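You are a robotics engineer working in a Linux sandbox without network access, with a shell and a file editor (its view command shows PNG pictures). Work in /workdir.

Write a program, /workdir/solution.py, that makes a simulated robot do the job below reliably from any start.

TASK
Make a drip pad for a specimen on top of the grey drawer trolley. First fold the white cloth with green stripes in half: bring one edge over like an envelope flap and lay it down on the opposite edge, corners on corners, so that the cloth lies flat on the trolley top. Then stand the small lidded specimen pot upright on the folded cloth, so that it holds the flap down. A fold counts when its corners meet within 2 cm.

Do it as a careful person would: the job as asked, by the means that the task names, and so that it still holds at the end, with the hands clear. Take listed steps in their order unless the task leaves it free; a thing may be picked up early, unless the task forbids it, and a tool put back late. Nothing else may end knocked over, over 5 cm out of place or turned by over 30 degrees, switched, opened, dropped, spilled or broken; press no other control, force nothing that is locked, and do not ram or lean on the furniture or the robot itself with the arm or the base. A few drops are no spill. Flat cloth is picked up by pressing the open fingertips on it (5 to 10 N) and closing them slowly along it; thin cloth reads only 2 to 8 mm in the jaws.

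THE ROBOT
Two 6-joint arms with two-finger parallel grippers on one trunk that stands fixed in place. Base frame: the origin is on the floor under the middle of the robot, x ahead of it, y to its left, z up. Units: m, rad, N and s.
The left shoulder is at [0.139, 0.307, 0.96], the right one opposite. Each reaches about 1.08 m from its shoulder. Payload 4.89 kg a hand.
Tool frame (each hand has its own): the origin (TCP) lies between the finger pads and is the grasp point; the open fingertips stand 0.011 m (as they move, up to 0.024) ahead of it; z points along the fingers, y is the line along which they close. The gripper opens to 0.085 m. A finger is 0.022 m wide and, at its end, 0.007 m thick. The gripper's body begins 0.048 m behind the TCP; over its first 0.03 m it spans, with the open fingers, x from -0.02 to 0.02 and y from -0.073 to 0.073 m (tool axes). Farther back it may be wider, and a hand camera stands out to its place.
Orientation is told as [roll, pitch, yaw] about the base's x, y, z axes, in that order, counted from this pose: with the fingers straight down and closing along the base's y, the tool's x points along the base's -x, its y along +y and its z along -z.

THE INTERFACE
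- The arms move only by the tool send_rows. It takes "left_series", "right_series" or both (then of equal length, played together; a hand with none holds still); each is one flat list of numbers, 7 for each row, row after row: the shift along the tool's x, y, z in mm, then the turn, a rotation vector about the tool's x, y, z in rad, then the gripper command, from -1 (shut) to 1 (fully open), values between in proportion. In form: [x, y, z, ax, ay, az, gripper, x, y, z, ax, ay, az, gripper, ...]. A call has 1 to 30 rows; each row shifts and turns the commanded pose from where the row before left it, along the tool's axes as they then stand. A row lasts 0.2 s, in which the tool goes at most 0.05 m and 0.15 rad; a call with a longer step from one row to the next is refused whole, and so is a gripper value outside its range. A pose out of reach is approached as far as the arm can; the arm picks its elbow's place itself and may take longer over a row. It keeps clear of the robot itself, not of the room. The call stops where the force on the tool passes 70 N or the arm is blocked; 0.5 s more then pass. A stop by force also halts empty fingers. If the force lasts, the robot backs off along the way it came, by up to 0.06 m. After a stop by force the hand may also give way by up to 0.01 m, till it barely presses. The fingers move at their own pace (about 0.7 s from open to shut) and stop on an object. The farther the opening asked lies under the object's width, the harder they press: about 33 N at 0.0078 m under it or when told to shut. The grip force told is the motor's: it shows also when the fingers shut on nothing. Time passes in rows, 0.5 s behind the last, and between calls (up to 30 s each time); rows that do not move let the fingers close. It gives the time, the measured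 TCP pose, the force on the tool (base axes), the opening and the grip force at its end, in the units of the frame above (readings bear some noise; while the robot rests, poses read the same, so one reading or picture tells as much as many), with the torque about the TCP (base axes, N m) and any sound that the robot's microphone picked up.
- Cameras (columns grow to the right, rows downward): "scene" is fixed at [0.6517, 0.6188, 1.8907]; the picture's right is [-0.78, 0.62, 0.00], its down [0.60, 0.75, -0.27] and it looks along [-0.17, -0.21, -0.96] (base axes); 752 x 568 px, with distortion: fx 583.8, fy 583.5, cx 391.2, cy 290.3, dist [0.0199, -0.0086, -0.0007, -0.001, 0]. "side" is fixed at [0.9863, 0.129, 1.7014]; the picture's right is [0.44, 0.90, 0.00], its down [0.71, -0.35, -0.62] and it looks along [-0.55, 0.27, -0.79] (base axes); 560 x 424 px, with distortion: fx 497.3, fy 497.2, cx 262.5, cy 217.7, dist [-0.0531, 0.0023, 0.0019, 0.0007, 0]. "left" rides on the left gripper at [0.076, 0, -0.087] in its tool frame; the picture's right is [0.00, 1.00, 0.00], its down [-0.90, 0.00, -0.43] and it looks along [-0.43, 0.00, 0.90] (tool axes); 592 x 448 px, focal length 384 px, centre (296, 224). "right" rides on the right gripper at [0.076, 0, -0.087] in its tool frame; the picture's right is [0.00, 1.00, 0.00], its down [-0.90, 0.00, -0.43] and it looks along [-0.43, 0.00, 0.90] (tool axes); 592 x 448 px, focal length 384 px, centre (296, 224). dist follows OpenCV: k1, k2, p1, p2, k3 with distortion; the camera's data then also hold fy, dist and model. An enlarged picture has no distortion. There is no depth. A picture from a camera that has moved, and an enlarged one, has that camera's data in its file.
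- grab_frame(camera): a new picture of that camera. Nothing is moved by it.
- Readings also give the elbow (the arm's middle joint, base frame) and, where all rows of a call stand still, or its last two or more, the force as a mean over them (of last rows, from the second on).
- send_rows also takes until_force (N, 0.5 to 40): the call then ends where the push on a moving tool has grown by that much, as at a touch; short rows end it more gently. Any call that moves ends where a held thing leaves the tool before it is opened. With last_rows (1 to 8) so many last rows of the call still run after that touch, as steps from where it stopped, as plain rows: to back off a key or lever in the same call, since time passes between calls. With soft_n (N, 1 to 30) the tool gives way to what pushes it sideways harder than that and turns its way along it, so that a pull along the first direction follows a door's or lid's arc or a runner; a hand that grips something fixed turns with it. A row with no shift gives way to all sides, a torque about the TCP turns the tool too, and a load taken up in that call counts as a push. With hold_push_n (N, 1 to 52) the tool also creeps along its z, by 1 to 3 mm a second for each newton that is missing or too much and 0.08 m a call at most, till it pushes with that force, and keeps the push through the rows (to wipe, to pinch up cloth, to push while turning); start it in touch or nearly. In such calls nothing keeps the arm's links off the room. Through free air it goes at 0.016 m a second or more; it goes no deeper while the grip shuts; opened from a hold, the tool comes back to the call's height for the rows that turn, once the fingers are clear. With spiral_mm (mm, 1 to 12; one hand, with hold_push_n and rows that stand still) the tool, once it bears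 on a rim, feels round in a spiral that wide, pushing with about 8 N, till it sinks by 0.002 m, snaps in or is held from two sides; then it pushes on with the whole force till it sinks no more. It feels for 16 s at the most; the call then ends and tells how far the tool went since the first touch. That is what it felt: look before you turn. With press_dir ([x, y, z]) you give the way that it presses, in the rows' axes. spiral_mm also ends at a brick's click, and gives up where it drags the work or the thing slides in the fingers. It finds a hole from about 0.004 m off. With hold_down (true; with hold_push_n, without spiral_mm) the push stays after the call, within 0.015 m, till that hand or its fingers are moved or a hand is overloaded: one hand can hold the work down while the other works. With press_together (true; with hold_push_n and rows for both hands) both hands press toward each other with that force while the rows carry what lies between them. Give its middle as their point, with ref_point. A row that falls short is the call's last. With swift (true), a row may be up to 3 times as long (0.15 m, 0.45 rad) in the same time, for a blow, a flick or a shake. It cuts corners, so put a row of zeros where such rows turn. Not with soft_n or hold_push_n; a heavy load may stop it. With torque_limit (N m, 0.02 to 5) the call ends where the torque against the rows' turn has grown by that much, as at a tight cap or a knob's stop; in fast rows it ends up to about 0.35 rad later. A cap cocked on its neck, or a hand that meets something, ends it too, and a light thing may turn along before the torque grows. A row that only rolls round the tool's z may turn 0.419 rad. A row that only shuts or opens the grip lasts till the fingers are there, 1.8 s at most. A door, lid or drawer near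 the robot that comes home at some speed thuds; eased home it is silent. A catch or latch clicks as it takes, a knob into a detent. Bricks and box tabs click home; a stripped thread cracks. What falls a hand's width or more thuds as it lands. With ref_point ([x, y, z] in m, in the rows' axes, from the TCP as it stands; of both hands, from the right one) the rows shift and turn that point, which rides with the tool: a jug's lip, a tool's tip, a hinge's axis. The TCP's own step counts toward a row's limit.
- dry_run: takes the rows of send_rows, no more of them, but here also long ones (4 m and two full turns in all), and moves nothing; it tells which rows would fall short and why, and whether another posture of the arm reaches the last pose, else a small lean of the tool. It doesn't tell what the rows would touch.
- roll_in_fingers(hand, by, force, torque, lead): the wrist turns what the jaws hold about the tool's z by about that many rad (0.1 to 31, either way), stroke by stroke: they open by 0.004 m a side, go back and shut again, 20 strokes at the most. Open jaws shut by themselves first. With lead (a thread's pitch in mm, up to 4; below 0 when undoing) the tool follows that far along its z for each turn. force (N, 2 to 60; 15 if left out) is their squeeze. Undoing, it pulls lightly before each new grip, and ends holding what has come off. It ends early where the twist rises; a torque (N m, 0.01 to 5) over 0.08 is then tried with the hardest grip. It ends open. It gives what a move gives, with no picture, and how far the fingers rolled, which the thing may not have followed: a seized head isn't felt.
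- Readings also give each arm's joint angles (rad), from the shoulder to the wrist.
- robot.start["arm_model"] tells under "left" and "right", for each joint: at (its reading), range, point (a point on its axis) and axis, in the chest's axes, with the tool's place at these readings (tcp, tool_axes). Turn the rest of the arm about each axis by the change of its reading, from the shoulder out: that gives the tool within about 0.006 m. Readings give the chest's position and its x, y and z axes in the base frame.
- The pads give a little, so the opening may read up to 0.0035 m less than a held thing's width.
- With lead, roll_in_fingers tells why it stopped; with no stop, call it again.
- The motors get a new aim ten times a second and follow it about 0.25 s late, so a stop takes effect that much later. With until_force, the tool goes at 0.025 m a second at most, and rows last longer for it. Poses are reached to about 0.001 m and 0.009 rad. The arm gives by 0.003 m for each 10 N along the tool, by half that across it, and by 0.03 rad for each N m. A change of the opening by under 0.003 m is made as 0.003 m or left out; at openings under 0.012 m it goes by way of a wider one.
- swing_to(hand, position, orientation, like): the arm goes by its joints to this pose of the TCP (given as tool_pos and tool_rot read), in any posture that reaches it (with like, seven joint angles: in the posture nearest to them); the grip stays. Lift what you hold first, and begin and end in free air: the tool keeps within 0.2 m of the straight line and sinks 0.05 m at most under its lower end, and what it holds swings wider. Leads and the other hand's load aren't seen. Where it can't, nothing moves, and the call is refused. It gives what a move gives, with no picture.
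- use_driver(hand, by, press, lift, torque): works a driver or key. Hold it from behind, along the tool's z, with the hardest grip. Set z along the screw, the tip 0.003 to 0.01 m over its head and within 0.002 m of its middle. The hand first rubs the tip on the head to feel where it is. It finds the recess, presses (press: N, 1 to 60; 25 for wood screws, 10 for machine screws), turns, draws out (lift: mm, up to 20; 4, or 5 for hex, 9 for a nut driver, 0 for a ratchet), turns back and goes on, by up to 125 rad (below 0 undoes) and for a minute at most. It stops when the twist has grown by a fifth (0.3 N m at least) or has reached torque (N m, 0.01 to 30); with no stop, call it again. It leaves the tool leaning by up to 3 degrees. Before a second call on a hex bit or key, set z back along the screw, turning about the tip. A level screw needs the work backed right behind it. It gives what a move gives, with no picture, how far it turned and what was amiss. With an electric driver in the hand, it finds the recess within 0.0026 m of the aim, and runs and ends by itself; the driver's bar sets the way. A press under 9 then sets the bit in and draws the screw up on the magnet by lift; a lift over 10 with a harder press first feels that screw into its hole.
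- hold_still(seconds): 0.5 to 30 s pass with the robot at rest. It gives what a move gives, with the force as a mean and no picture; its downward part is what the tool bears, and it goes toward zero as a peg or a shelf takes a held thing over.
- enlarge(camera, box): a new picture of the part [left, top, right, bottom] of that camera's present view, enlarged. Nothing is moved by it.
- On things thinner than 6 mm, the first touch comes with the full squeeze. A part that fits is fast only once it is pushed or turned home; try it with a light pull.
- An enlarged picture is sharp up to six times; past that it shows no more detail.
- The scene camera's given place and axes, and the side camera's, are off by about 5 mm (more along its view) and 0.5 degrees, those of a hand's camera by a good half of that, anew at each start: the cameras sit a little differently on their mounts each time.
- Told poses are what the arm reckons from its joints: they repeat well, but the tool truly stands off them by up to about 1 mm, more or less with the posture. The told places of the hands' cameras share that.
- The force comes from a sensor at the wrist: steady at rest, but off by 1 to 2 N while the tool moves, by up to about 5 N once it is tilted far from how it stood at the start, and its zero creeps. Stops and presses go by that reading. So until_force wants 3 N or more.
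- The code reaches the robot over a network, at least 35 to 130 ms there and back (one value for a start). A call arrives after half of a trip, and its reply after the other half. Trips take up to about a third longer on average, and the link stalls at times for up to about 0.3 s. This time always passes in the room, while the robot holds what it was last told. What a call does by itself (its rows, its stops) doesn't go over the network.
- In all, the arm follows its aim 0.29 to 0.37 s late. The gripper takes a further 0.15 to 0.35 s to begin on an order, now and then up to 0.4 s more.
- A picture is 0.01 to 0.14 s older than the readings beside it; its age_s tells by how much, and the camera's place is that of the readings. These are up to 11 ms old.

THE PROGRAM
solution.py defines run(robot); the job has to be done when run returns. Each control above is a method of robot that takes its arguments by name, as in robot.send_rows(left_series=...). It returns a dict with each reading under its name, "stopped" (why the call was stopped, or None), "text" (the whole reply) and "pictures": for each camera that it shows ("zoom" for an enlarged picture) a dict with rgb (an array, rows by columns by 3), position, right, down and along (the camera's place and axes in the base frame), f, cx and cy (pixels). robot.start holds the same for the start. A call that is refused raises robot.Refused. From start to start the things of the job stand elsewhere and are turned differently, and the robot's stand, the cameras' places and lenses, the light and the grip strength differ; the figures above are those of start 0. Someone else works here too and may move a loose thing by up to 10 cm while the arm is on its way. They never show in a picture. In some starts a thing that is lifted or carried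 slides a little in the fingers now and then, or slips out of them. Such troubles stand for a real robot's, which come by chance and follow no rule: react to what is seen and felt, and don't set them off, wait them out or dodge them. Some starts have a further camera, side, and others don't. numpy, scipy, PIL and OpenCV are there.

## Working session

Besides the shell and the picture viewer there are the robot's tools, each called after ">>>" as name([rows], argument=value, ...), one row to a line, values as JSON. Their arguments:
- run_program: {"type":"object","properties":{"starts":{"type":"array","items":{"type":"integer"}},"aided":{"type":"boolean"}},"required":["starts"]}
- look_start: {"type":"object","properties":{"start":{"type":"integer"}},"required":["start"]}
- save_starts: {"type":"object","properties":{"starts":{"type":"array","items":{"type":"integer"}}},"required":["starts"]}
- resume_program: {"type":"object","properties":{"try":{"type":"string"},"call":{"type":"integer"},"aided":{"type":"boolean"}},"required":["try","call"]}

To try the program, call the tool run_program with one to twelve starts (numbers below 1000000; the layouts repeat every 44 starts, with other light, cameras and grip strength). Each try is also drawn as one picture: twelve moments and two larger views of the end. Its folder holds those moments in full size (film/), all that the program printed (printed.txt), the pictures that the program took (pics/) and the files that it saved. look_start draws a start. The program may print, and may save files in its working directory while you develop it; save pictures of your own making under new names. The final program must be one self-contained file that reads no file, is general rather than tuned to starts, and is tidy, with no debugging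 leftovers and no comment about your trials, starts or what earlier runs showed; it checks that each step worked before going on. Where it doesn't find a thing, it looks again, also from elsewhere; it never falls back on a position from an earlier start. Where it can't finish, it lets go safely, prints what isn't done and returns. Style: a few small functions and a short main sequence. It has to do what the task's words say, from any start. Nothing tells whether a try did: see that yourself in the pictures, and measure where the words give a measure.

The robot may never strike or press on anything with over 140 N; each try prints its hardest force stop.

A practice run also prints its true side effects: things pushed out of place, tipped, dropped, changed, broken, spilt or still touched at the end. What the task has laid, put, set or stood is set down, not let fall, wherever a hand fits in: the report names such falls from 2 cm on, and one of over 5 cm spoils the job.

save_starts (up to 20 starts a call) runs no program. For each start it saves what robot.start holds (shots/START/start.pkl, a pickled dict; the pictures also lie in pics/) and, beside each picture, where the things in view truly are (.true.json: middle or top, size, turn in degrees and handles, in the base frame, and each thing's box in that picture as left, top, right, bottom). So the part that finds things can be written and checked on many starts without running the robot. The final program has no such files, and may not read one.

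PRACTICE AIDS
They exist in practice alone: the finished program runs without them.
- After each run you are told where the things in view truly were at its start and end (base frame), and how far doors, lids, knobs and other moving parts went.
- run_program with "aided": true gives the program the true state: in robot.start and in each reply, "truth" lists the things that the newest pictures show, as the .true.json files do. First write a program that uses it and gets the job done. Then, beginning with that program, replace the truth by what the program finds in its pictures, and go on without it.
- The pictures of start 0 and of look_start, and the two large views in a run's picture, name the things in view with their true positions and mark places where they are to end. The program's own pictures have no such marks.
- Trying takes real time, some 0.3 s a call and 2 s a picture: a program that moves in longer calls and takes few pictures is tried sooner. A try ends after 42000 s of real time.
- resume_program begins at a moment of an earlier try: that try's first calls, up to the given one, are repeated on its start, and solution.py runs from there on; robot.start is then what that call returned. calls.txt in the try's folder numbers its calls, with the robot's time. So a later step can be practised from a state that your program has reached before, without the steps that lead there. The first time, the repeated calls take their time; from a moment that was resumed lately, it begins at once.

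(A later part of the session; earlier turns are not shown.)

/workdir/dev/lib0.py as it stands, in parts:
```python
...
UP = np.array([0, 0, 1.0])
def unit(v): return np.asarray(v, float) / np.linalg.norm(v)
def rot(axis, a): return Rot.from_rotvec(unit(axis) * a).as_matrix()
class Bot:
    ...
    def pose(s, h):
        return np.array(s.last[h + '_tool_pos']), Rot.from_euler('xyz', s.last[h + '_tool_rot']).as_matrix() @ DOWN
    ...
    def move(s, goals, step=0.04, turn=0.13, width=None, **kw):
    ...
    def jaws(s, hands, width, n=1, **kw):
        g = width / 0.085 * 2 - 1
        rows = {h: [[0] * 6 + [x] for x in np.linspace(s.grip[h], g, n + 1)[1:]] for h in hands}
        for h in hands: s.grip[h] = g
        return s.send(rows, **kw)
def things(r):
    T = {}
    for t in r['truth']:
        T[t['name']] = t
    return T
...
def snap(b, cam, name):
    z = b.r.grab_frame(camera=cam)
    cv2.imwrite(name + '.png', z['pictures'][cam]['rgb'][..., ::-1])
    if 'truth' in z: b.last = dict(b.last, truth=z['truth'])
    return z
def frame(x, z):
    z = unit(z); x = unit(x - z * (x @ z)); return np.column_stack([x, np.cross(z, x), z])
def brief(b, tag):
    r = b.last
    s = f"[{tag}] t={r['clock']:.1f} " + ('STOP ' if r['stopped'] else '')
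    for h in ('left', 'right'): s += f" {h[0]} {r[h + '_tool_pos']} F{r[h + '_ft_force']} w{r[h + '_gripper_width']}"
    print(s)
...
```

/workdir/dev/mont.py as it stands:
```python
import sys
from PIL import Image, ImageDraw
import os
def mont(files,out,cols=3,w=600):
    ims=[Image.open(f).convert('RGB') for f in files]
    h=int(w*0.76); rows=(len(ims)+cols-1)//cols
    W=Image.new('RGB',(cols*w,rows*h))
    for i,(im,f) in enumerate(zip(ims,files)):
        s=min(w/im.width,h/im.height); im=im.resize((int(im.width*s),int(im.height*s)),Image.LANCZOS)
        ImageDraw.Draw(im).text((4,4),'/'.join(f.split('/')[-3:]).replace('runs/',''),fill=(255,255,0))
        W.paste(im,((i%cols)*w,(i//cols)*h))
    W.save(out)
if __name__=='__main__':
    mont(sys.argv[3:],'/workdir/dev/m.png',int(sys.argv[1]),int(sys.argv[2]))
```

View /workdir/dev/m.png

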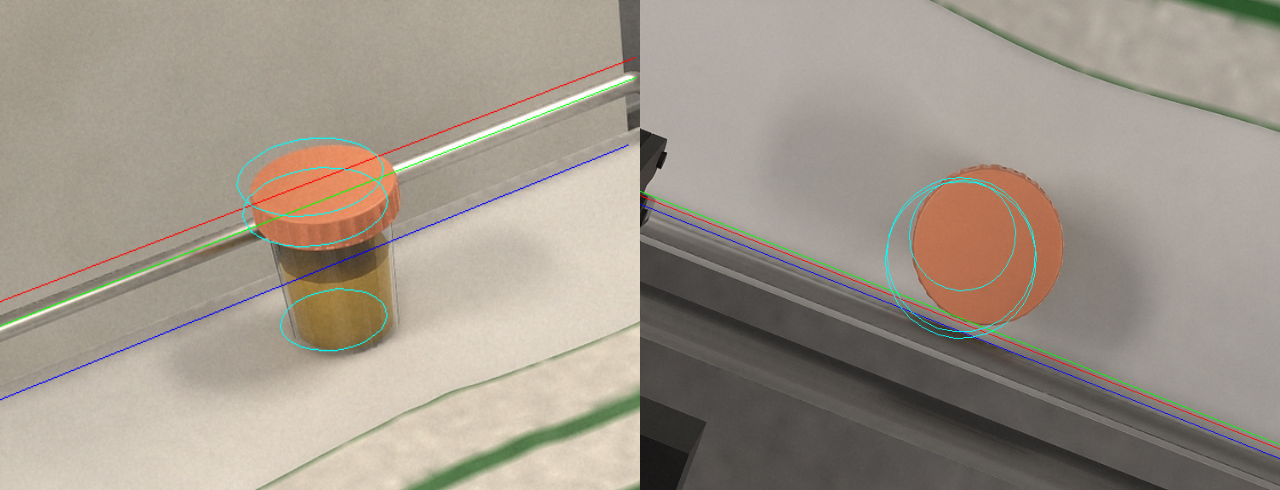

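```bash
cd /workdir; cat >> dev/lib0.py <<'E'
def base(h): return np.array([0.06, 0.42 if h == 'left' else -0.42, 0.96])
def stretch(h, p, z):
    sg = 1 if h == 'left' else -1
    w = p - 0.242 * z - base(h)
    r = np.hypot(w[0], w[1]); a = np.arctan2(w[1], w[0]) + sg * np.arcsin(0.1335 / r)
    f = np.array([np.cos(a), np.sin(a), 0]); n = np.cross(UP, f)
    z4 = unit(np.cross(z, n)); z4 *= np.sign(z4 @ f + z4[2] * 0.5)
    v = w - 0.0997 * z4
    return np.hypot(v @ f, v[2])
def posed(h, tip, x, axis=None, lim=0.805):
    rad = unit((tip - base(h)) * [1, 1, 0])
    if axis is not None: rad = axis * np.sign(axis @ rad)
    for a in np.radians(np.arange(0, 60, 0.5)):
        R = rot(np.cross(rad, UP), a) @ frame(x, -UP)
        if stretch(h, tip - 0.024 * R[:, 2], R[:, 2]) < lim: break
    return tip - 0.024 * R[:, 2], R
def tipof(b, h):
    p, R = b.pose(h); return p + 0.024 * R[:, 2]
def go(b, goals, tag, **kw):
    b.move(goals, **kw); brief(b, tag)
    err = max(np.linalg.norm(b.pose(h)[0] - g[0]) for h, g in goals.items())
    print('      lean', [round(float(np.degrees(np.arccos(-g[1][2, 2])))) for g in goals.values()], 'err %.3f' % err)
    if err > 0.006 and 'until_force' not in kw: print(b.last['text'])
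E
cat > dev/e3.py <<'E'
def run(robot):
    b = Bot(robot); T = things(robot.start)
    C = np.array(T['cleaning cloth']['own_corners']); mid = C.mean(0)
    key = round(T['sample trolley top']['top'][0], 3)
    # left corner, its target, right corner, its target
    iL, tL, iR, tR = {0.595: (0, 3, 1, 2), 0.478: (0, 1, 3, 2), 0.95: (0, 3, 1, 2), 0.935: (2, 1, 3, 0)}[key]
    def gaps():
        for t in b.last.get('truth', []):
            if 'cloth' in t['name']:
                C = np.array(t['own_corners']); print('    ', t['own_corners'], t['top_z'], 'gaps', (C[iL] - C[tL]).round(3), (C[iR] - C[tR]).round(3)); return C
    W, IN = 0.03, 0.016
    e = unit((C[iL] - C[iR]) * [1, 1, 0]); d = unit((C[tL] + C[tR] - C[iL] - C[iR]) * [1, 1, 0]); d = unit(d - e * (d @ e))
    out = {'left': e, 'right': -e}
    g = {h: c - out[h] * 0.02 + d * (IN - W / 2) for h, c in zip(out, (C[iL], C[iR]))}
    r = robot.dry_run(left_series=[0, 300, 0, 0, 0, 0, 1], right_series=[0, 0, 0, 0, 0, 0, 1]); print({k: v for k, v in r.items()})
    r = robot.dry_run(left_series=[-900, 0, 0, 0, 0, 0, 1]); print({k: v for k, v in r.items()})
    go(b, {h: posed(h, p + UP * 0.1, out[h], e) for h, p in g.items()}, 'high', width=W)
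    Q = {h: posed(h, p + UP * 0.02, out[h], e)[1] for h, p in g.items()}
    go(b, {h: (p + UP * 0.02 - 0.024 * Q[h][:, 2], Q[h]) for h, p in g.items()}, 'above')
    for h in g:
        go(b, {h: (b.pose(h)[0] - UP * 0.03, Q[h])}, 'touch', step=0.005, until_force=3)
    b.jaws(g, W, n=2, hold_push_n=7); brief(b, 'press')
    snap(b, 'left', 'a_left'); snap(b, 'right', 'a_right')
    b.jaws(g, 0.0, n=6, hold_push_n=7); brief(b, 'closed'); gaps()
    p0 = {h: tipof(b, h) for h in g}
    go(b, {h: posed(h, p0[h] + UP * 0.05, out[h]) for h in g}, 'lift', step=0.015)
    go(b, {h: posed(h, p0[h] + UP * 0.18 - d * 0.01, out[h]) for h in g}, 'top', step=0.02)
    snap(b, 'left', 'c_left'); snap(b, 'right', 'c_right'); gaps()
    go(b, {h: posed(h, p0[h] + UP * 0.08 + d * 0.08, out[h]) for h in g}, 'half', step=0.015)
    snap(b, 'left', 'd_left'); snap(b, 'right', 'd_right'); C = gaps()
    e = unit((C[tL] - C[tR]) * [1, 1, 0]); d = unit(d - e * (d @ e)); out = {'left': e, 'right': -e}
    half = np.linalg.norm(p0['left'] - p0['right']) / 2; m = (C[tL] + C[tR]) / 2
    go(b, {h: posed(h, m + out[h] * half - d * 0.006 + UP * 0.014, out[h]) for h in g}, 'down', step=0.01)
    snap(b, 'left', 'e_left'); snap(b, 'right', 'e_right'); gaps()
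    b.jaws(g, 0.016, n=1); brief(b, 'open')
    go(b, {h: posed(h, tipof(b, h) + d * 0.025 + UP * 0.008, out[h]) for h in g}, 'wipe', step=0.008)
    go(b, {h: posed(h, tipof(b, h) + UP * 0.03, out[h]) for h in g}, 'up')
    go(b, {h: posed(h, tipof(b, h) + UP * 0.1 - d * 0.1, out[h]) for h in g}, 'back', width=0.085)
    snap(b, 'left', 'f_left'); snap(b, 'right', 'f_right'); gaps()
E
cat dev/lib0.py dev/e3.py > solution.py
```

```text
(no output)
```

>>> run_program(starts=[0,18,10,23], aided=true)

```text
start 0: the program ran to its end; ended at 37 s after 26 calls; force stops 0; side effects: none; picture: runs/006_start0/film.png
truly, at the start (base frame, m): cleaning cloth middle [0.597, 0.482, 0.916], its own corners [[0.375, 0.476, 0.917], [0.594, 0.269, 0.918], [0.808, 0.485, 0.917], [0.588, 0.693, 0.917]], 100% lying open; sample trolley top top [0.595, 0.482, 0.915], turned -45.0 degrees; urine pot middle [0.753, 0.322, 0.949], turned 45.0 degrees; top sample trolley drawer middle [0.52, 0.407, 0.783], slid to 0.0 (shut 0.0, open 0.355)
truly, at the end (base frame, m): cleaning cloth middle [0.636, 0.398, 0.918], its own corners [[0.544, 0.541, 0.916], [0.775, 0.366, 0.937], [0.791, 0.367, 0.949], [0.58, 0.56, 0.917]], 55% lying open; sample trolley top top [0.595, 0.482, 0.915], turned -45.0 degrees; urine pot middle [0.768, 0.316, 0.949], turned 38.0 degrees
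truly, parts that move: top sample trolley drawer slides from 0 (shut) to 355 (open) mm: 0 at the start, 0 to 0 on the way, 0 at the end; second sample trolley drawer slides from 0 (shut) to 355 (open) mm: 0 at the start, 0 to 0 on the way, 0 at the end
]
left_ft_force: [0.2, -0.2, -0.4]
left_ft_torque: [0.03, 0.03, 0.0]
left_gripper_width: 0.0
left_grasp_force: 25.7
left_joint angles: [-0.538, -0.391, 0.0, 2.318, 1.925, 1.576, -1.295]
left_elbow: [-0.0761, 0.3311, 1.3528]
right_tool_pos: [0.5805, 0.2834, 0.9747]
right_tool_rot: [-0.016, -0.005, 2.384]
right_ft_force: [0.3, 0.1, 0.3]
right_ft_torque: [0.0, 0.03, 0.02]
right_gripper_width: 0.0012
right_grasp_force: 32.7
right_joint angles: [0.778, 1.063, 0.0, 0.382, 1.461, 1.566, -1.606]
right_elbow: [0.3201, -0.154, 1.1658]
left joints allow a turn about the tool's z of: [1.745, -4.363]
right joints allow a turn about the tool's z of: [4.538, -1.396]
chest position: [-0.0, -0.0001, 0.9602]
chest axes: [[1.0, 0.0, -0.0001], [0.0, 1.0, 0.0], [0.0001, 0.0, 1.0]]
stopped in row 4 (left hand): the held thing left the tool; the commanded pose is now the measured one
[top] t=24.3  l [0.3827, 0.4544, 1.12] F[-0.3, 0.0, -0.9] w0.0 r [0.5698, 0.2723, 1.1197] F[0.9, 0.5, 0.2] w0.0012
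      lean [0, 10] err 0.001
     [[0.368, 0.345, 0.921], [0.581, 0.265, 1.105], [0.796, 0.358, 0.925], [0.576, 0.562, 0.917]] 1.105 gaps [-0.208 -0.217  0.004] [-0.215 -0.093  0.18 ]
[half] t=27.2  l [0.4454, 0.5209, 1.0201] F[0.3, 0.1, -0.3] w0.0 r [0.6307, 0.3358, 1.0205] F[0.9, 0.1, 0.7] w0.0016
      lean [0, 19] err 0.002
     [[0.382, 0.375, 0.925], [0.643, 0.331, 1.006], [0.767, 0.37, 0.961], [0.576, 0.562, 0.917]] 1.006 gaps [-0.194 -0.187  0.008] [-0.124 -0.039  0.045]
[down] t=31.1  l [0.5755, 0.5548, 0.9764] F[-0.4, -0.1, -0.2] w0.0 r [0.7486, 0.3583, 0.9718] F[1.5, -0.2, -0.3] w0.0012
      lean [0, 41] err 0.001
     [[0.544, 0.541, 0.916], [0.764, 0.356, 0.96], [0.787, 0.368, 0.953], [0.58, 0.56, 0.917]] 0.96 gaps [-0.036 -0.019 -0.001] [-0.023 -0.012  0.007]
[open] t=32.6  l [0.5754, 0.5547, 0.9765] F[-0.4, -0.3, -0.4] w0.016 r [0.7485, 0.3583, 0.9715] F[1.6, -0.2, 0.0] w0.0164
[wipe] t=34.2  l [0.593, 0.5723, 0.9846] F[-0.5, -0.3, -0.1] w0.016 r [0.7644, 0.3734, 0.977] F[1.0, -0.4, 0.3] w0.0164
      lean [0, 51] err 0.001
[up] t=35.1  l [0.5932, 0.5727, 1.0143] F[-0.1, -0.2, -0.9] w0.016 r [0.7647, 0.3732, 1.0056] F[2.0, -0.5, -0.3] w0.0164
      lean [0, 53] err 0.001
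[back] t=36.6  l [0.5226, 0.5024, 1.1144] F[-0.1, -0.1, -0.1] w0.0852 r [0.6962, 0.3075, 1.1115] F[2.3, 0.1, -0.1] w0.0852
      lean [0, 32] err 0.002
     [[0.544, 0.541, 0.916], [0.775, 0.366, 0.937], [0.791, 0.367, 0.949], [0.58, 0.56, 0.917]] 0.949 gaps [-0.036 -0.019 -0.001] [-0.016 -0.001 -0.012]

start 18: the program ran to its end; ended at 34 s after 26 calls; force stops 0; side effects: none; picture: runs/006_start18/film.png
truly, at the start (base frame, m): cleaning cloth middle [0.477, -0.672, 0.916], its own corners [[0.472, -0.45, 0.917], [0.264, -0.67, 0.918], [0.48, -0.883, 0.917], [0.688, -0.663, 0.917]], 100% lying open; sample trolley top top [0.478, -0.671, 0.915], turned -135.0 degrees; urine pot middle [0.317, -0.829, 0.949], turned -45.0 degrees; top sample trolley drawer middle [0.402, -0.596, 0.783], slid to 0.0 (shut 0.0, open 0.355)
truly, at the end (base frame, m): cleaning cloth middle [0.539, -0.627, 0.918], its own corners [[0.369, -0.588, 0.916], [0.381, -0.568, 0.918], [0.603, -0.775, 0.916], [0.594, -0.77, 0.93]], 52% lying open; sample trolley top top [0.478, -0.671, 0.915], turned -135.0 degrees; urine pot middle [0.317, -0.829, 0.949], turned -45.0 degrees
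truly, parts that move: top sample trolley drawer slides from 0 (shut) to 355 (open) mm: 0 at the start, 0 to 0 on the way, 0 at the end; second sample trolley drawer slides from 0 (shut) to 355 (open) mm: 0 at the start, 0 to 0 on the way, 0 at the end
, 0.0, 0.0], [0.0, 1.0, 0.0], [0.0, 0.0, 1.0]]
[up] t=31.6  l [0.408, -0.5352, 1.0335] F[-1.5, 1.1, 0.5] w0.0163 r [0.611, -0.7165, 1.0209] F[0.1, -0.3, 0.2] w0.0156
      lean [38, 0] err 0.020
clock: 31.6
left_tool_pos: [0.408, -0.5352, 1.0335]
left_tool_rot: [-0.342, -0.583, -0.647]
left_ft_force: [-1.5, 1.1, 0.5]
left_ft_torque: [-0.09, -0.14, 0.06]
left_gripper_width: 0.0163
left_grasp_force: 0.0
left_joint angles: [1.066, 1.143, 0.0, 0.363, 2.164, 1.475, 0.347]
left_elbow: [0.2409, 0.0779, 1.1368]
right_tool_pos: [0.611, -0.7165, 1.0209]
right_tool_rot: [0.007, 0.0, 2.356]
right_ft_force: [0.1, -0.3, 0.2]
right_ft_torque: [0.04, 0.01, 0.01]
right_gripper_width: 0.0156
right_grasp_force: 0.0
right_joint angles: [-0.707, 0.318, 0.0, 1.511, 1.829, 1.578, -3.063]
right_elbow: [0.1663, -0.5011, 1.3641]
right hand out of reach, approached as far as the arm can: row 1 (row 1: joint 6 at its end (1 is at the shoulder); short by 0.02 m and 0.035 rad)
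left joints allow a turn about the tool's z of: [3.316, -2.618]
right joints allow a turn about the tool's z of: [6.109, 0.0]
chest position: [0.0, 0.0002, 0.9602]
chest axes: [[1.0, 0.0, 0.0001], [0.0, 1.0, -0.0001], [-0.0001, 0.0001, 1.0]]
[back] t=33.3  l [0.4133, -0.5299, 1.0405] F[-1.6, 0.9, 0.5] w0.0851 r [0.6281, -0.6984, 1.0451] F[-0.5, 0.0, 0.3] w0.0851
      lean [36, 0] err 0.131
clock: 33.3
left_tool_pos: [0.4133, -0.5299, 1.0405]
left_tool_rot: [-0.342, -0.583, -0.649]
left_ft_force: [-1.6, 0.9, 0.5]
left_ft_torque: [-0.09, -0.15, 0.09]
left_gripper_width: 0.0851
left_grasp_force: 0.0
left_joint angles: [1.058, 1.124, 0.0, 0.38, 2.162, 1.47, 0.34]
left_elbow: [0.2419, 0.083, 1.144]
left hand out of reach, approached as far as the arm can: row 1 (row 1: the arm would meet the other arm; short by 0.025 m and 0.017 rad)
right_tool_pos: [0.6281, -0.6984, 1.0451]
right_tool_rot: [0.009, 0.002, 2.363]
right_ft_force: [-0.5, 0.0, 0.3]
right_ft_torque: [-0.01, -0.08, 0.0]
right_gripper_width: 0.0851
right_grasp_force: 0.1
right_joint angles: [-0.665, 0.321, 0.0, 1.447, 1.768, 1.58, -3.028]
right_elbow: [0.1702, -0.497, 1.3631]
left joints allow a turn about the tool's z of: [3.316, -2.618]
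right joints allow a turn about the tool's z of: [5.934, 0.0]
chest position: [0.0001, 0.0001, 0.9602]
chest axes: [[1.0, 0.0, 0.0], [0.0, 1.0, 0.0], [0.0, 0.0, 1.0]]
     [[0.369, -0.588, 0.916], [0.381, -0.568, 0.918], [0.603, -0.775, 0.916], [0.594, -0.77, 0.93]] 0.931 gaps [-0.012 -0.02  -0.002] [-0.009  0.005  0.014]

start 10: the program ran to its end; ended at 34 s after 26 calls; force stops 0; side effects: none; picture: runs/006_start10/film.png
truly, at the start (base frame, m): cleaning cloth middle [0.951, 0.074, 0.916], its own corners [[0.79, 0.227, 0.917], [0.799, -0.075, 0.918], [1.102, -0.073, 0.917], [1.094, 0.229, 0.917]], 100% lying open; sample trolley top top [0.95, 0.075, 0.915], turned -90.0 degrees; urine pot middle [0.948, -0.15, 0.949], turned 0.0 degrees
truly, at the end (base frame, m): cleaning cloth middle [0.885, 0.06, 0.917], its own corners [[0.96, 0.212, 0.923], [0.959, -0.085, 0.922], [0.963, -0.087, 0.917], [0.953, 0.215, 0.916]], 53% lying open; sample trolley top top [0.95, 0.075, 0.915], turned -90.0 degrees; urine pot middle [0.948, -0.15, 0.949], turned 0.0 degrees
truly, parts that move: top sample trolley drawer slides from 0 (shut) to 355 (open) mm: 0 at the start, 0 to 0 on the way, 0 at the end; second sample trolley drawer slides from 0 (shut) to 355 (open) mm: 0 at the start, 0 to 0 on the way, 0 at the end
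=7.0 STOP  l [0.7923, 0.2073, 0.9398] F[0.0, 0.0, 0.9] w0.03 r [0.799, -0.0543, 0.9612] F[-0.2, -0.5, 0.2] w0.0303
      lean [0] err 0.009
[touch] t=9.1 STOP  l [0.7923, 0.2074, 0.94] F[-0.1, -0.1, 0.6] w0.03 r [0.7992, -0.0547, 0.9405] F[-0.6, -0.5, 1.4] w0.0303
      lean [0] err 0.009
[press] t=10.2  l [0.7926, 0.2074, 0.9393] F[-0.2, 0.2, 8.8] w0.03 r [0.7991, -0.0547, 0.9402] F[-0.6, -0.7, 5.2] w0.0303
[closed] t=18.2  l [0.7923, 0.2064, 0.9404] F[1.0, -1.3, 7.4] w0.0019 r [0.7992, -0.054, 0.9407] F[0.6, 1.4, 7.6] w0.0019
     [[0.791, 0.224, 0.92], [0.799, -0.068, 0.927], [1.09, -0.072, 0.917], [1.081, 0.231, 0.917]] 0.927 gaps [-0.29  -0.007  0.003] [-0.291  0.004  0.01 ]
[lift] t=19.8  l [0.7922, 0.2073, 0.9865] F[0.3, -0.2, -0.6] w0.0015 r [0.7992, -0.0541, 0.9868] F[-0.7, -0.2, -0.6] w0.0019
      lean [0, 0] err 0.004
[top] t=21.9  l [0.7833, 0.2062, 1.121] F[-0.2, -0.1, -0.6] w0.0015 r [0.7893, -0.0546, 1.1205] F[-0.6, 0.0, -0.5] w0.0019
      lean [0, 2] err 0.001
     [[0.782, 0.223, 1.101], [0.789, -0.068, 1.106], [0.955, -0.085, 0.917], [0.953, 0.217, 0.917]] 1.106 gaps [-0.171  0.006  0.184] [-0.166  0.017  0.189]
[half] t=24.6  l [0.8718, 0.2092, 1.0198] F[-0.1, -0.5, 0.4] w0.0015 r [0.8766, -0.0539, 1.0219] F[-0.1, -0.5, 0.4] w0.0019
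      lean [0, 8] err 0.002
     [[0.871, 0.226, 0.999], [0.878, -0.067, 1.006], [0.955, -0.085, 0.917], [0.953, 0.217, 0.917]] 1.006 gaps [-0.082  0.009  0.082] [-0.077  0.018  0.089]
[down] t=27.8  l [0.9443, 0.1967, 0.9549] F[-0.3, 0.2, 0.4] w0.0015 r [0.9433, -0.0664, 0.9539] F[-0.7, -0.4, 0.0] w0.0019
      lean [7, 16] err 0.001
     [[0.946, 0.213, 0.935], [0.947, -0.078, 0.938], [0.963, -0.087, 0.917], [0.954, 0.215, 0.917]] 0.938 gaps [-0.008 -0.002  0.018] [-0.016  0.009  0.021]
[open] t=29.4  l [0.9443, 0.1968, 0.9545] F[-0.5, 0.3, 0.2] w0.0163 r [0.9433, -0.0664, 0.9536] F[-0.9, -0.9, -0.3] w0.0159
[wipe] t=30.9  l [0.9676, 0.1982, 0.9616] F[-0.5, 0.6, 0.6] w0.0163 r [0.9666, -0.067, 0.961] F[-0.5, -1.4, -0.3] w0.0159
      lean [12, 22] err 0.001
[up] t=32.0  l [0.9661, 0.1983, 0.9914] F[0.1, 0.6, 1.0] w0.0163 r [0.965, -0.0669, 0.9909] F[-0.2, -1.1, -0.2] w0.0159
      lean [15, 23] err 0.001
[back] t=34.2  l [0.8712, 0.1962, 1.0923] F[0.1, 0.1, 0.4] w0.0851 r [0.8698, -0.0663, 1.092] F[-0.5, -0.6, -0.1] w0.0851
      lean [4, 12] err 0.001
     [[0.96, 0.212, 0.923], [0.959, -0.085, 0.922], [0.963, -0.087, 0.917], [0.953, 0.215, 0.916]] 0.93 gaps [ 0.007 -0.003  0.007] [-0.004  0.002  0.005]

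start 23: the program ran to its end; ended at 32 s after 26 calls; force stops 0; side effects: none; picture: runs/006_start23/film.png
truly, at the start (base frame, m): cleaning cloth middle [0.934, -0.124, 0.916], its own corners [[1.095, -0.277, 0.917], [1.086, 0.025, 0.918], [0.783, 0.023, 0.917], [0.791, -0.28, 0.917]], 100% lying open; sample trolley top top [0.935, -0.125, 0.915], turned 90.0 degrees; urine pot middle [0.937, 0.1, 0.949], turned 180.0 degrees
truly, at the end (base frame, m): cleaning cloth middle [0.867, -0.133, 0.917], its own corners [[0.943, -0.287, 0.917], [0.935, 0.015, 0.918], [0.937, 0.016, 0.926], [0.933, -0.282, 0.928]], 53% lying open; sample trolley top top [0.935, -0.125, 0.915], turned 90.0 degrees; urine pot middle [0.937, 0.1, 0.949], turned 180.0 degrees; top sample trolley drawer middle [1.041, -0.125, 0.783], slid to 0.0 (shut 0.0, open 0.355)
truly, parts that move: top sample trolley drawer slides from 0 (shut) to 355 (open) mm: 0 at the start, 0 to 0 on the way, 0 at the end; second sample trolley drawer slides from 0 (shut) to 355 (open) mm: 0 at the start, 0 to 0 on the way, 0 at the end
0.4019, 1.1909]
left joints allow a turn about the tool's z of: [1.745, -4.189]
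right joints allow a turn about the tool's z of: [4.538, -1.396]
the right forearm leant on something, up to 36 N
chest position: [-0.0001, 0.0005, 0.9601]
chest axes: [[1.0, 0.0, 0.0003], [0.0, 1.0, -0.0007], [-0.0003, 0.0007, 1.0]]
hardest press of base, trunk or arm so far: 34 N
stops so far: 1
stopped in row 8 (right hand): the arm was blocked (forearm on something outside); the commanded pose is now the measured one
     [[0.943, -0.287, 0.917], [0.935, 0.015, 0.918], [0.898, 0.011, 0.947], [0.908, -0.277, 0.961]] 0.97 gaps [-0.037 -0.004  0.029] [-0.035  0.01   0.044]
[open] t=27.4  l [0.8988, 0.0017, 0.9789] F[1.2, -1.4, 0.5] w0.0161 r [0.9098, -0.2588, 0.9864] F[-0.9, -0.3, 0.2] w0.0155
[wipe] t=28.7 STOP  l [0.9095, 0.0029, 0.9832] F[1.0, -0.6, 1.5] w0.0161 r [0.9199, -0.2534, 0.9992] F[-0.4, 0.2, -0.5] w0.0155
      lean [19, 5] err 0.015
clock: 28.7
left_tool_pos: [0.9095, 0.0029, 0.9832]
left_tool_rot: [0.267, -0.129, -1.564]
left_ft_force: [1.0, -0.6, 1.5]
left_ft_torque: [0.13, 0.22, 0.03]
left_gripper_width: 0.0161
left_grasp_force: 0.1
left_joint angles: [0.305, 1.11, 0.0, 0.367, 1.772, 1.534, -1.236]
left_elbow: [0.4209, 0.299, 1.149]
right_tool_pos: [0.9199, -0.2534, 0.9992]
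right_tool_rot: [-0.068, -0.009, 1.604]
right_ft_force: [-0.4, 0.2, -0.5]
right_ft_torque: [0.0, -0.05, 0.0]
right_gripper_width: 0.0155
right_grasp_force: 0.0
right_joint angles: [0.035, 1.014, 0.0, 0.431, 1.513, 1.562, -1.569]
right_elbow: [0.4208, -0.401, 1.184]
left joints allow a turn about the tool's z of: [1.745, -4.189]
right joints allow a turn about the tool's z of: [4.538, -1.396]
the right forearm leant on something, up to 65 N
chest position: [-0.0006, 0.0007, 0.9601]
chest axes: [[1.0, 0.0, 0.0009], [0.0, 1.0, -0.001], [-0.0009, 0.001, 1.0]]
hardest press of base, trunk or arm so far: 59 N
stops so far: 2
stopped in row 4 (right hand): the arm was blocked (forearm on something outside); the commanded pose is now the measured one
[up] t=29.8  l [0.9097, 0.0027, 1.013] F[0.7, -1.4, 1.1] w0.0161 r [0.9201, -0.2543, 1.0286] F[-0.3, 0.0, -0.1] w0.0155
      lean [18, 5] err 0.001
[back] t=31.4  l [0.8125, -0.0007, 1.1132] F[0.8, -0.8, 0.8] w0.0853 r [0.8225, -0.257, 1.1282] F[-0.6, -0.1, 0.3] w0.0849
      lean [10, 0] err 0.001
     [[0.943, -0.287, 0.917], [0.935, 0.015, 0.918], [0.937, 0.016, 0.926], [0.933, -0.282, 0.928]] 0.928 gaps [0.002 0.001 0.008] [-0.01   0.005  0.011]
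```

```bash
cd /workdir; head -2 runs/006_start0/printed.txt | cut -c1-700; for s in 0 18; do echo == $s; grep -E "^\[|^  |out of reach|stopped" runs/006_start$s/printed.txt | cut -c1-190 | head -24; done
```

```text
{'stopped': None, 'text': 'every row is in reach', 'every row is in reach': '', 'truth': [{'name': 'cleaning cloth', 'centre': [0.597, 0.482, 0.916], 'corners': [[0.588, 0.693, 0.917], [0.375, 0.476, 0.917], [0.594, 0.269, 0.918], [0.808, 0.485, 0.917]], 'top_z': 0.918, 'own_corners': [[0.375, 0.476, 0.917], [0.594, 0.269, 0.918], [0.808, 0.485, 0.917], [0.588, 0.693, 0.917]], 'lies_open': 1.0}, {'name': 'sample trolley top', 'top': [0.595, 0.482, 0.915], 'size': [0.522, 0.41], 'yaw': -45.0}, {'name': 'urine pot', 'centre': [0.753, 0.322, 0.949], 'size': [0.058, 0.058, 0.069], 'yaw': 45.0, 'tilt': 0, 'foot_top_z': [0.915, 0.984]}, {'name': 'top sample trolley drawer', 'centre': [0.52, 0.407,
{'stopped': None, 'text': 'left hand would fall short: row 1 (row 1: joint 3 at its end (1 is at the shoulder); short by 0.46 m and 0.0 rad; no clear posture reaches the last pose from here)', 'left hand would fall short': 'row 1 (row 1: joint 3 at its end (1 is at the shoulder); short by 0.46 m and 0.0 rad; no clear posture reaches the last pose from here)', 'truth': [{'name': 'cleaning cloth', 'centre': [0.597, 0.482, 0.916], 'corners': [[0.588, 0.693, 0.917], [0.375, 0.476, 0.917], [0.594, 0.269, 0.918], [0.808, 0.485, 0.917]], 'top_z': 0.918, 'own_corners': [[0.375, 0.476, 0.917], [0.594, 0.269, 0.918], [0.808, 0.485, 0.917], [0.588, 0.693, 0.917]], 'lies_open': 1.0}, {'name': 'sample tr
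== 0
{'stopped': None, 'text': 'every row is in reach', 'every row is in reach': '', 'truth': [{'name': 'cleaning cloth', 'centre': [0.597, 0.482, 0.916], 'corners': [[0.588, 0.693, 0.917], [0.37
{'stopped': None, 'text': 'left hand would fall short: row 1 (row 1: joint 3 at its end (1 is at the shoulder); short by 0.46 m and 0.0 rad; no clear posture reaches the last pose from here)
[high] t=5.0  l [0.3906, 0.4633, 1.0401] F[-0.1, -0.3, 0.0] w0.0296 r [0.5953, 0.2693, 1.0297] F[0.6, -0.8, 0.6] w0.0304
      lean [0, 60] err 0.001
[above] t=7.3  l [0.3895, 0.4622, 0.9604] F[-0.3, 0.0, -0.3] w0.0296 r [0.58, 0.2833, 0.9624] F[0.6, 0.3, 1.2] w0.0304
      lean [0, 0] err 0.001
[touch] t=9.3 STOP  l [0.39, 0.463, 0.9395] F[-0.6, 0.2, 1.9] w0.0296 r [0.5799, 0.2833, 0.9623] F[-0.2, 0.1, 0.9] w0.0304
      lean [0] err 0.009
[touch] t=11.6 STOP  l [0.3897, 0.4626, 0.9398] F[0.0, -0.1, 0.2] w0.0296 r [0.5799, 0.2833, 0.94] F[0.1, -0.4, 1.3] w0.0304
      lean [0] err 0.008
[press] t=12.7  l [0.3902, 0.4632, 0.939] F[-0.5, 0.3, 7.9] w0.03 r [0.5798, 0.2832, 0.9397] F[-0.3, -0.5, 5.8] w0.0304
[closed] t=20.4  l [0.3903, 0.4623, 0.9402] F[1.4, -0.5, 6.7] w0.0052 r [0.5794, 0.2836, 0.9405] F[0.0, 0.1, 7.2] w0.0012
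     [[0.379, 0.474, 0.923], [0.589, 0.275, 0.926], [0.8, 0.474, 0.917], [0.581, 0.684, 0.917]] 0.926 gaps [-0.202 -0.21   0.006] [-0.211 -0.199  0.009]
[lift] t=21.7 STOP  l [0.3903, 0.4624, 0.9742] F[0.2, -0.2, -0.4] w0.0 r [0.5805, 0.2834, 0.9747] F[0.3, 0.1, 0.3] w0.0012
      lean [0, 2] err 0.016
stopped in row 4 (left hand): the held thing left the tool; the commanded pose is now the measured one
[top] t=24.3  l [0.3827, 0.4544, 1.12] F[-0.3, 0.0, -0.9] w0.0 r [0.5698, 0.2723, 1.1197] F[0.9, 0.5, 0.2] w0.0012
      lean [0, 10] err 0.001
     [[0.368, 0.345, 0.921], [0.581, 0.265, 1.105], [0.796, 0.358, 0.925], [0.576, 0.562, 0.917]] 1.105 gaps [-0.208 -0.217  0.004] [-0.215 -0.093  0.18 ]
[half] t=27.2  l [0.4454, 0.5209, 1.0201] F[0.3, 0.1, -0.3] w0.0 r [0.6307, 0.3358, 1.0205] F[0.9, 0.1, 0.7] w0.0016
      lean [0, 19] err 0.002
     [[0.382, 0.375, 0.925], [0.643, 0.331, 1.006], [0.767, 0.37, 0.961], [0.576, 0.562, 0.917]] 1.006 gaps [-0.194 -0.187  0.008] [-0.124 -0.039  0.045]
[down] t=31.1  l [0.5755, 0.5548, 0.9764] F[-0.4, -0.1, -0.2] w0.0 r [0.7486, 0.3583, 0.9718] F[1.5, -0.2, -0.3] w0.0012
      lean [0, 41] err 0.001
== 18
{'stopped': None, 'text': 'every row is in reach', 'every row is in reach': '', 'truth': [{'name': 'cleaning cloth', 'centre': [0.477, -0.672, 0.916], 'corners': [[0.688, -0.663, 0.917], [0.
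{'stopped': None, 'text': 'left hand would fall short: row 1 (row 1: joint 3 at its end (1 is at the shoulder); short by 0.595 m and 0.0 rad; no clear posture reaches the last pose from here
[high] t=4.8  l [0.4771, -0.4566, 1.0377] F[-0.7, 0.7, 0.1] w0.0296 r [0.6731, -0.65, 1.041] F[-0.2, 0.2, 0.2] w0.0304
      lean [28, 0] err 0.001
[above] t=6.3  l [0.479, -0.4591, 0.9596] F[-0.6, 0.5, 0.2] w0.0296 r [0.6731, -0.6498, 0.9611] F[0.1, -0.1, 0.5] w0.0304
      lean [23, 0] err 0.001
[touch] t=8.2 STOP  l [0.4788, -0.4588, 0.9427] F[-1.1, 0.3, 1.6] w0.0296 r [0.6729, -0.6498, 0.9614] F[0.2, 0.1, 0.2] w0.0304
      lean [23] err 0.013
[touch] t=10.3 STOP  l [0.4787, -0.4588, 0.9427] F[-1.0, 0.4, 1.1] w0.0296 r [0.6731, -0.6494, 0.9394] F[0.1, 0.1, 1.5] w0.0304
      lean [0] err 0.008
[press] t=11.5  l [0.4793, -0.4592, 0.9424] F[-1.6, 1.1, 4.8] w0.0296 r [0.6731, -0.6493, 0.9392] F[0.4, 0.4, 5.8] w0.0308
[closed] t=19.5  l [0.4801, -0.4608, 0.943] F[-0.8, 0.3, 6.8] w0.0015 r [0.6735, -0.6496, 0.9408] F[-1.6, 0.7, 7.8] w0.0015
     [[0.476, -0.454, 0.924], [0.28, -0.665, 0.918], [0.5, -0.874, 0.917], [0.688, -0.654, 0.916]] 0.926 gaps [0.196 0.211 0.006] [ 0.188  0.22  -0.001]
[lift] t=21.1  l [0.4825, -0.4583, 0.9884] F[-0.4, 0.2, 0.0] w0.0011 r [0.6729, -0.6495, 0.987] F[-0.4, -0.1, -0.2] w0.0015
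      lean [24, 0] err 0.004
[top] t=23.3  l [0.4875, -0.4493, 1.1213] F[-1.0, 0.8, 0.5] w0.0011 r [0.6815, -0.643, 1.12] F[-0.3, 0.1, -0.2] w0.0015
      lean [33, 0] err 0.001
     [[0.483, -0.447, 1.102], [0.381, -0.568, 0.918], [0.603, -0.775, 0.917], [0.695, -0.648, 1.091]] 1.102 gaps [0.102 0.121 0.184] [0.092 0.127 0.174]
[half] t=26.1  l [0.4258, -0.5122, 1.0205] F[-1.4, 0.4, 1.0] w0.0011 r [0.6171, -0.7058, 1.0213] F[0.0, 0.1, 0.6] w0.0015
      lean [33, 0] err 0.001
     [[0.421, -0.511, 1.002], [0.381, -0.568, 0.918], [0.603, -0.775, 0.917], [0.631, -0.711, 0.992]] 1.003 gaps [0.04  0.057 0.084] [0.028 0.064 0.075]
[down] t=27.8  l [0.417, -0.5272, 1.0002] F[-1.0, 1.0, 0.7] w0.0011 r [0.6126, -0.7146, 1.0087] F[0.0, 0.3, 0.5] w0.0015
      lean [40, 0] err 0.071
right hand out of reach, approached as far as the arm can: row 3 (row 3: joint 6 at its end (1 is at the shoulder); short by 0.01 m and 0.017 rad)
```

View /workdir/runs/006_start23/film.png

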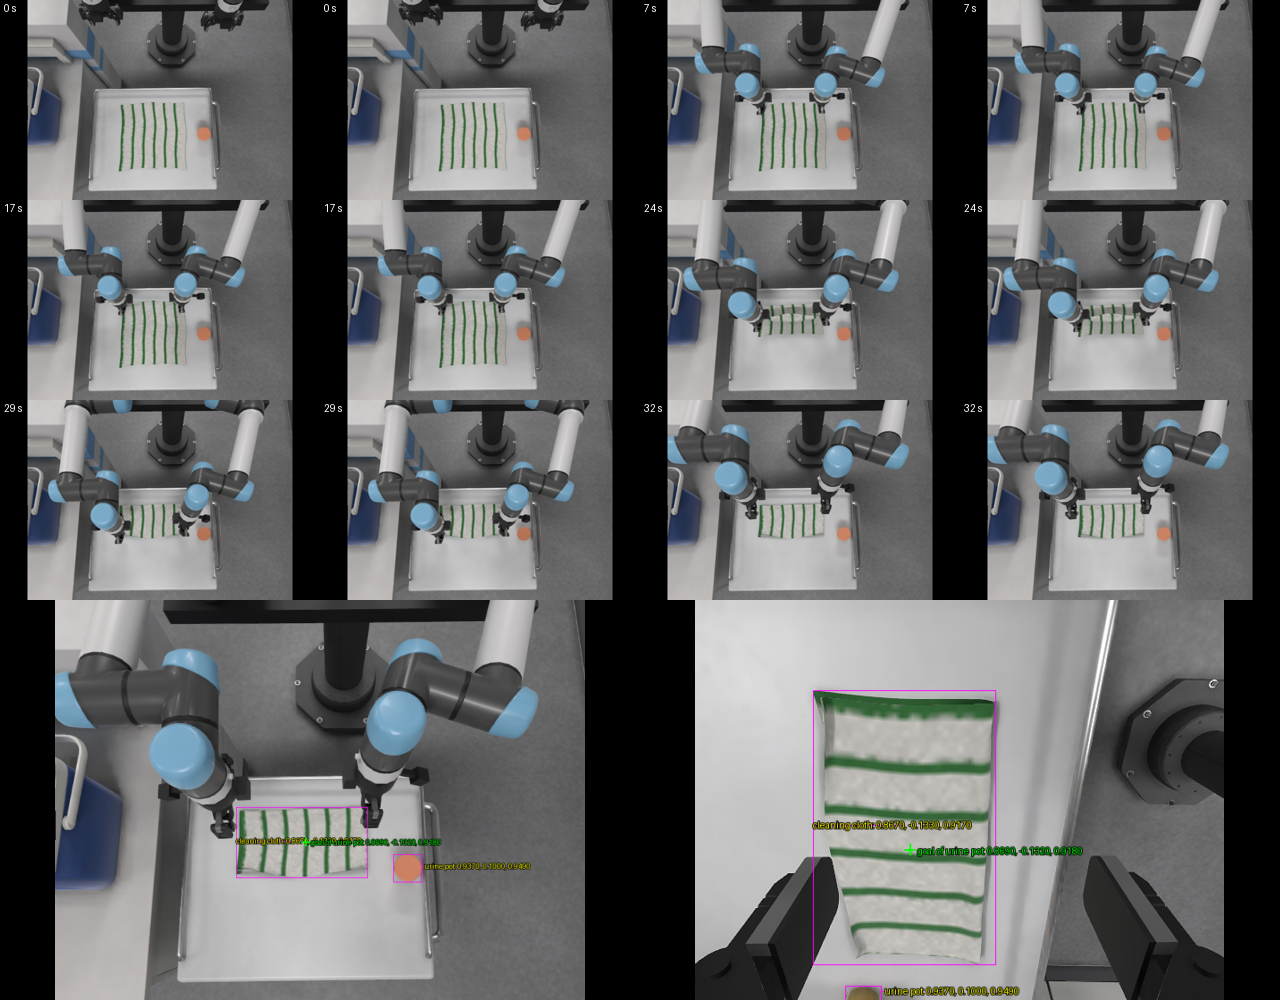

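View /workdir/runs/006_start0/film.png

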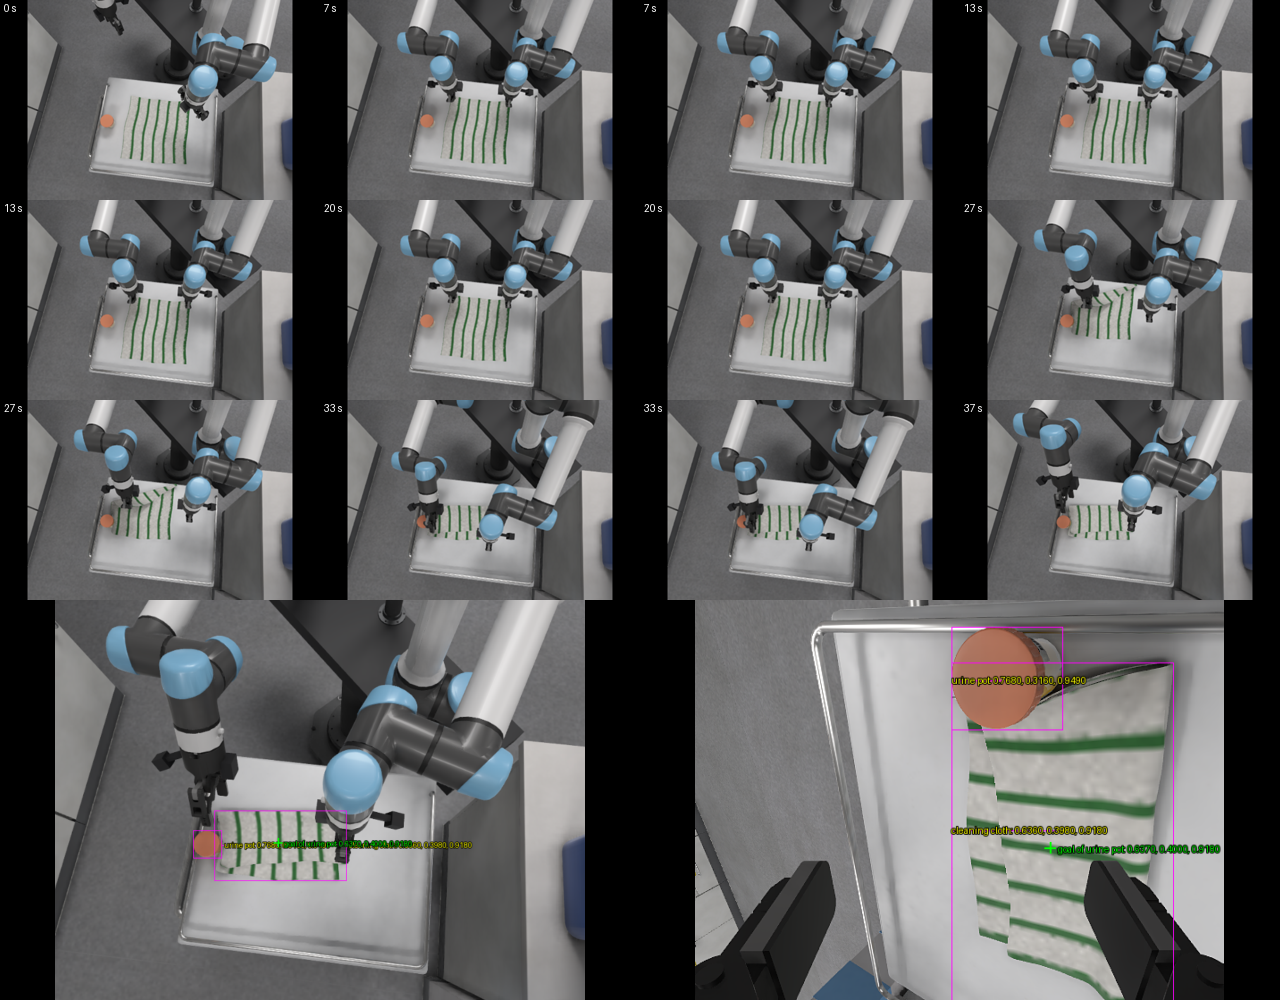

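```bash
cd /workdir; python3 dev/mont.py 4 470 shots/{23,24,25,29,37,42,43,33}/pics/000_side.png shots/{23,29}/pics/000_right.png shots/{23,29}/pics/000_scene.png; grep -E "^\[|leant|^right_elbow" runs/006_start23/printed.txt | cut -c1-150 | sed -n 7,14p
```

```text
[lift] t=19.0  l [0.7854, 0.0031, 0.9862] F[0.1, -0.8, 0.0] w0.0019 r [0.7924, -0.2597, 0.9871] F[-0.1, -0.2, -0.6] w0.0025
[top] t=21.1  l [0.7739, 0.0032, 1.1209] F[0.4, -0.6, -0.4] w0.0019 r [0.7829, -0.2595, 1.1208] F[-0.6, -0.8, -0.1] w0.0025
[half] t=23.7  l [0.8626, 0.0068, 1.0196] F[-0.4, -1.1, 1.3] w0.0019 r [0.8726, -0.2581, 1.0211] F[-0.6, 0.0, 0.1] w0.0025
[down] t=26.0 STOP  l [0.8985, 0.0024, 0.9788] F[1.5, -1.5, 0.3] w0.0019 r [0.91, -0.2591, 0.9869] F[-0.6, -0.4, 0.1] w0.0025
right_elbow: [0.4162, -0.4019, 1.1909]
the right forearm leant on something, up to 36 N
[open] t=27.4  l [0.8988, 0.0017, 0.9789] F[1.2, -1.4, 0.5] w0.0161 r [0.9098, -0.2588, 0.9864] F[-0.9, -0.3, 0.2] w0.0155
[wipe] t=28.7 STOP  l [0.9095, 0.0029, 0.9832] F[1.0, -0.6, 1.5] w0.0161 r [0.9199, -0.2534, 0.9992] F[-0.4, 0.2, -0.5] w0.0155
```

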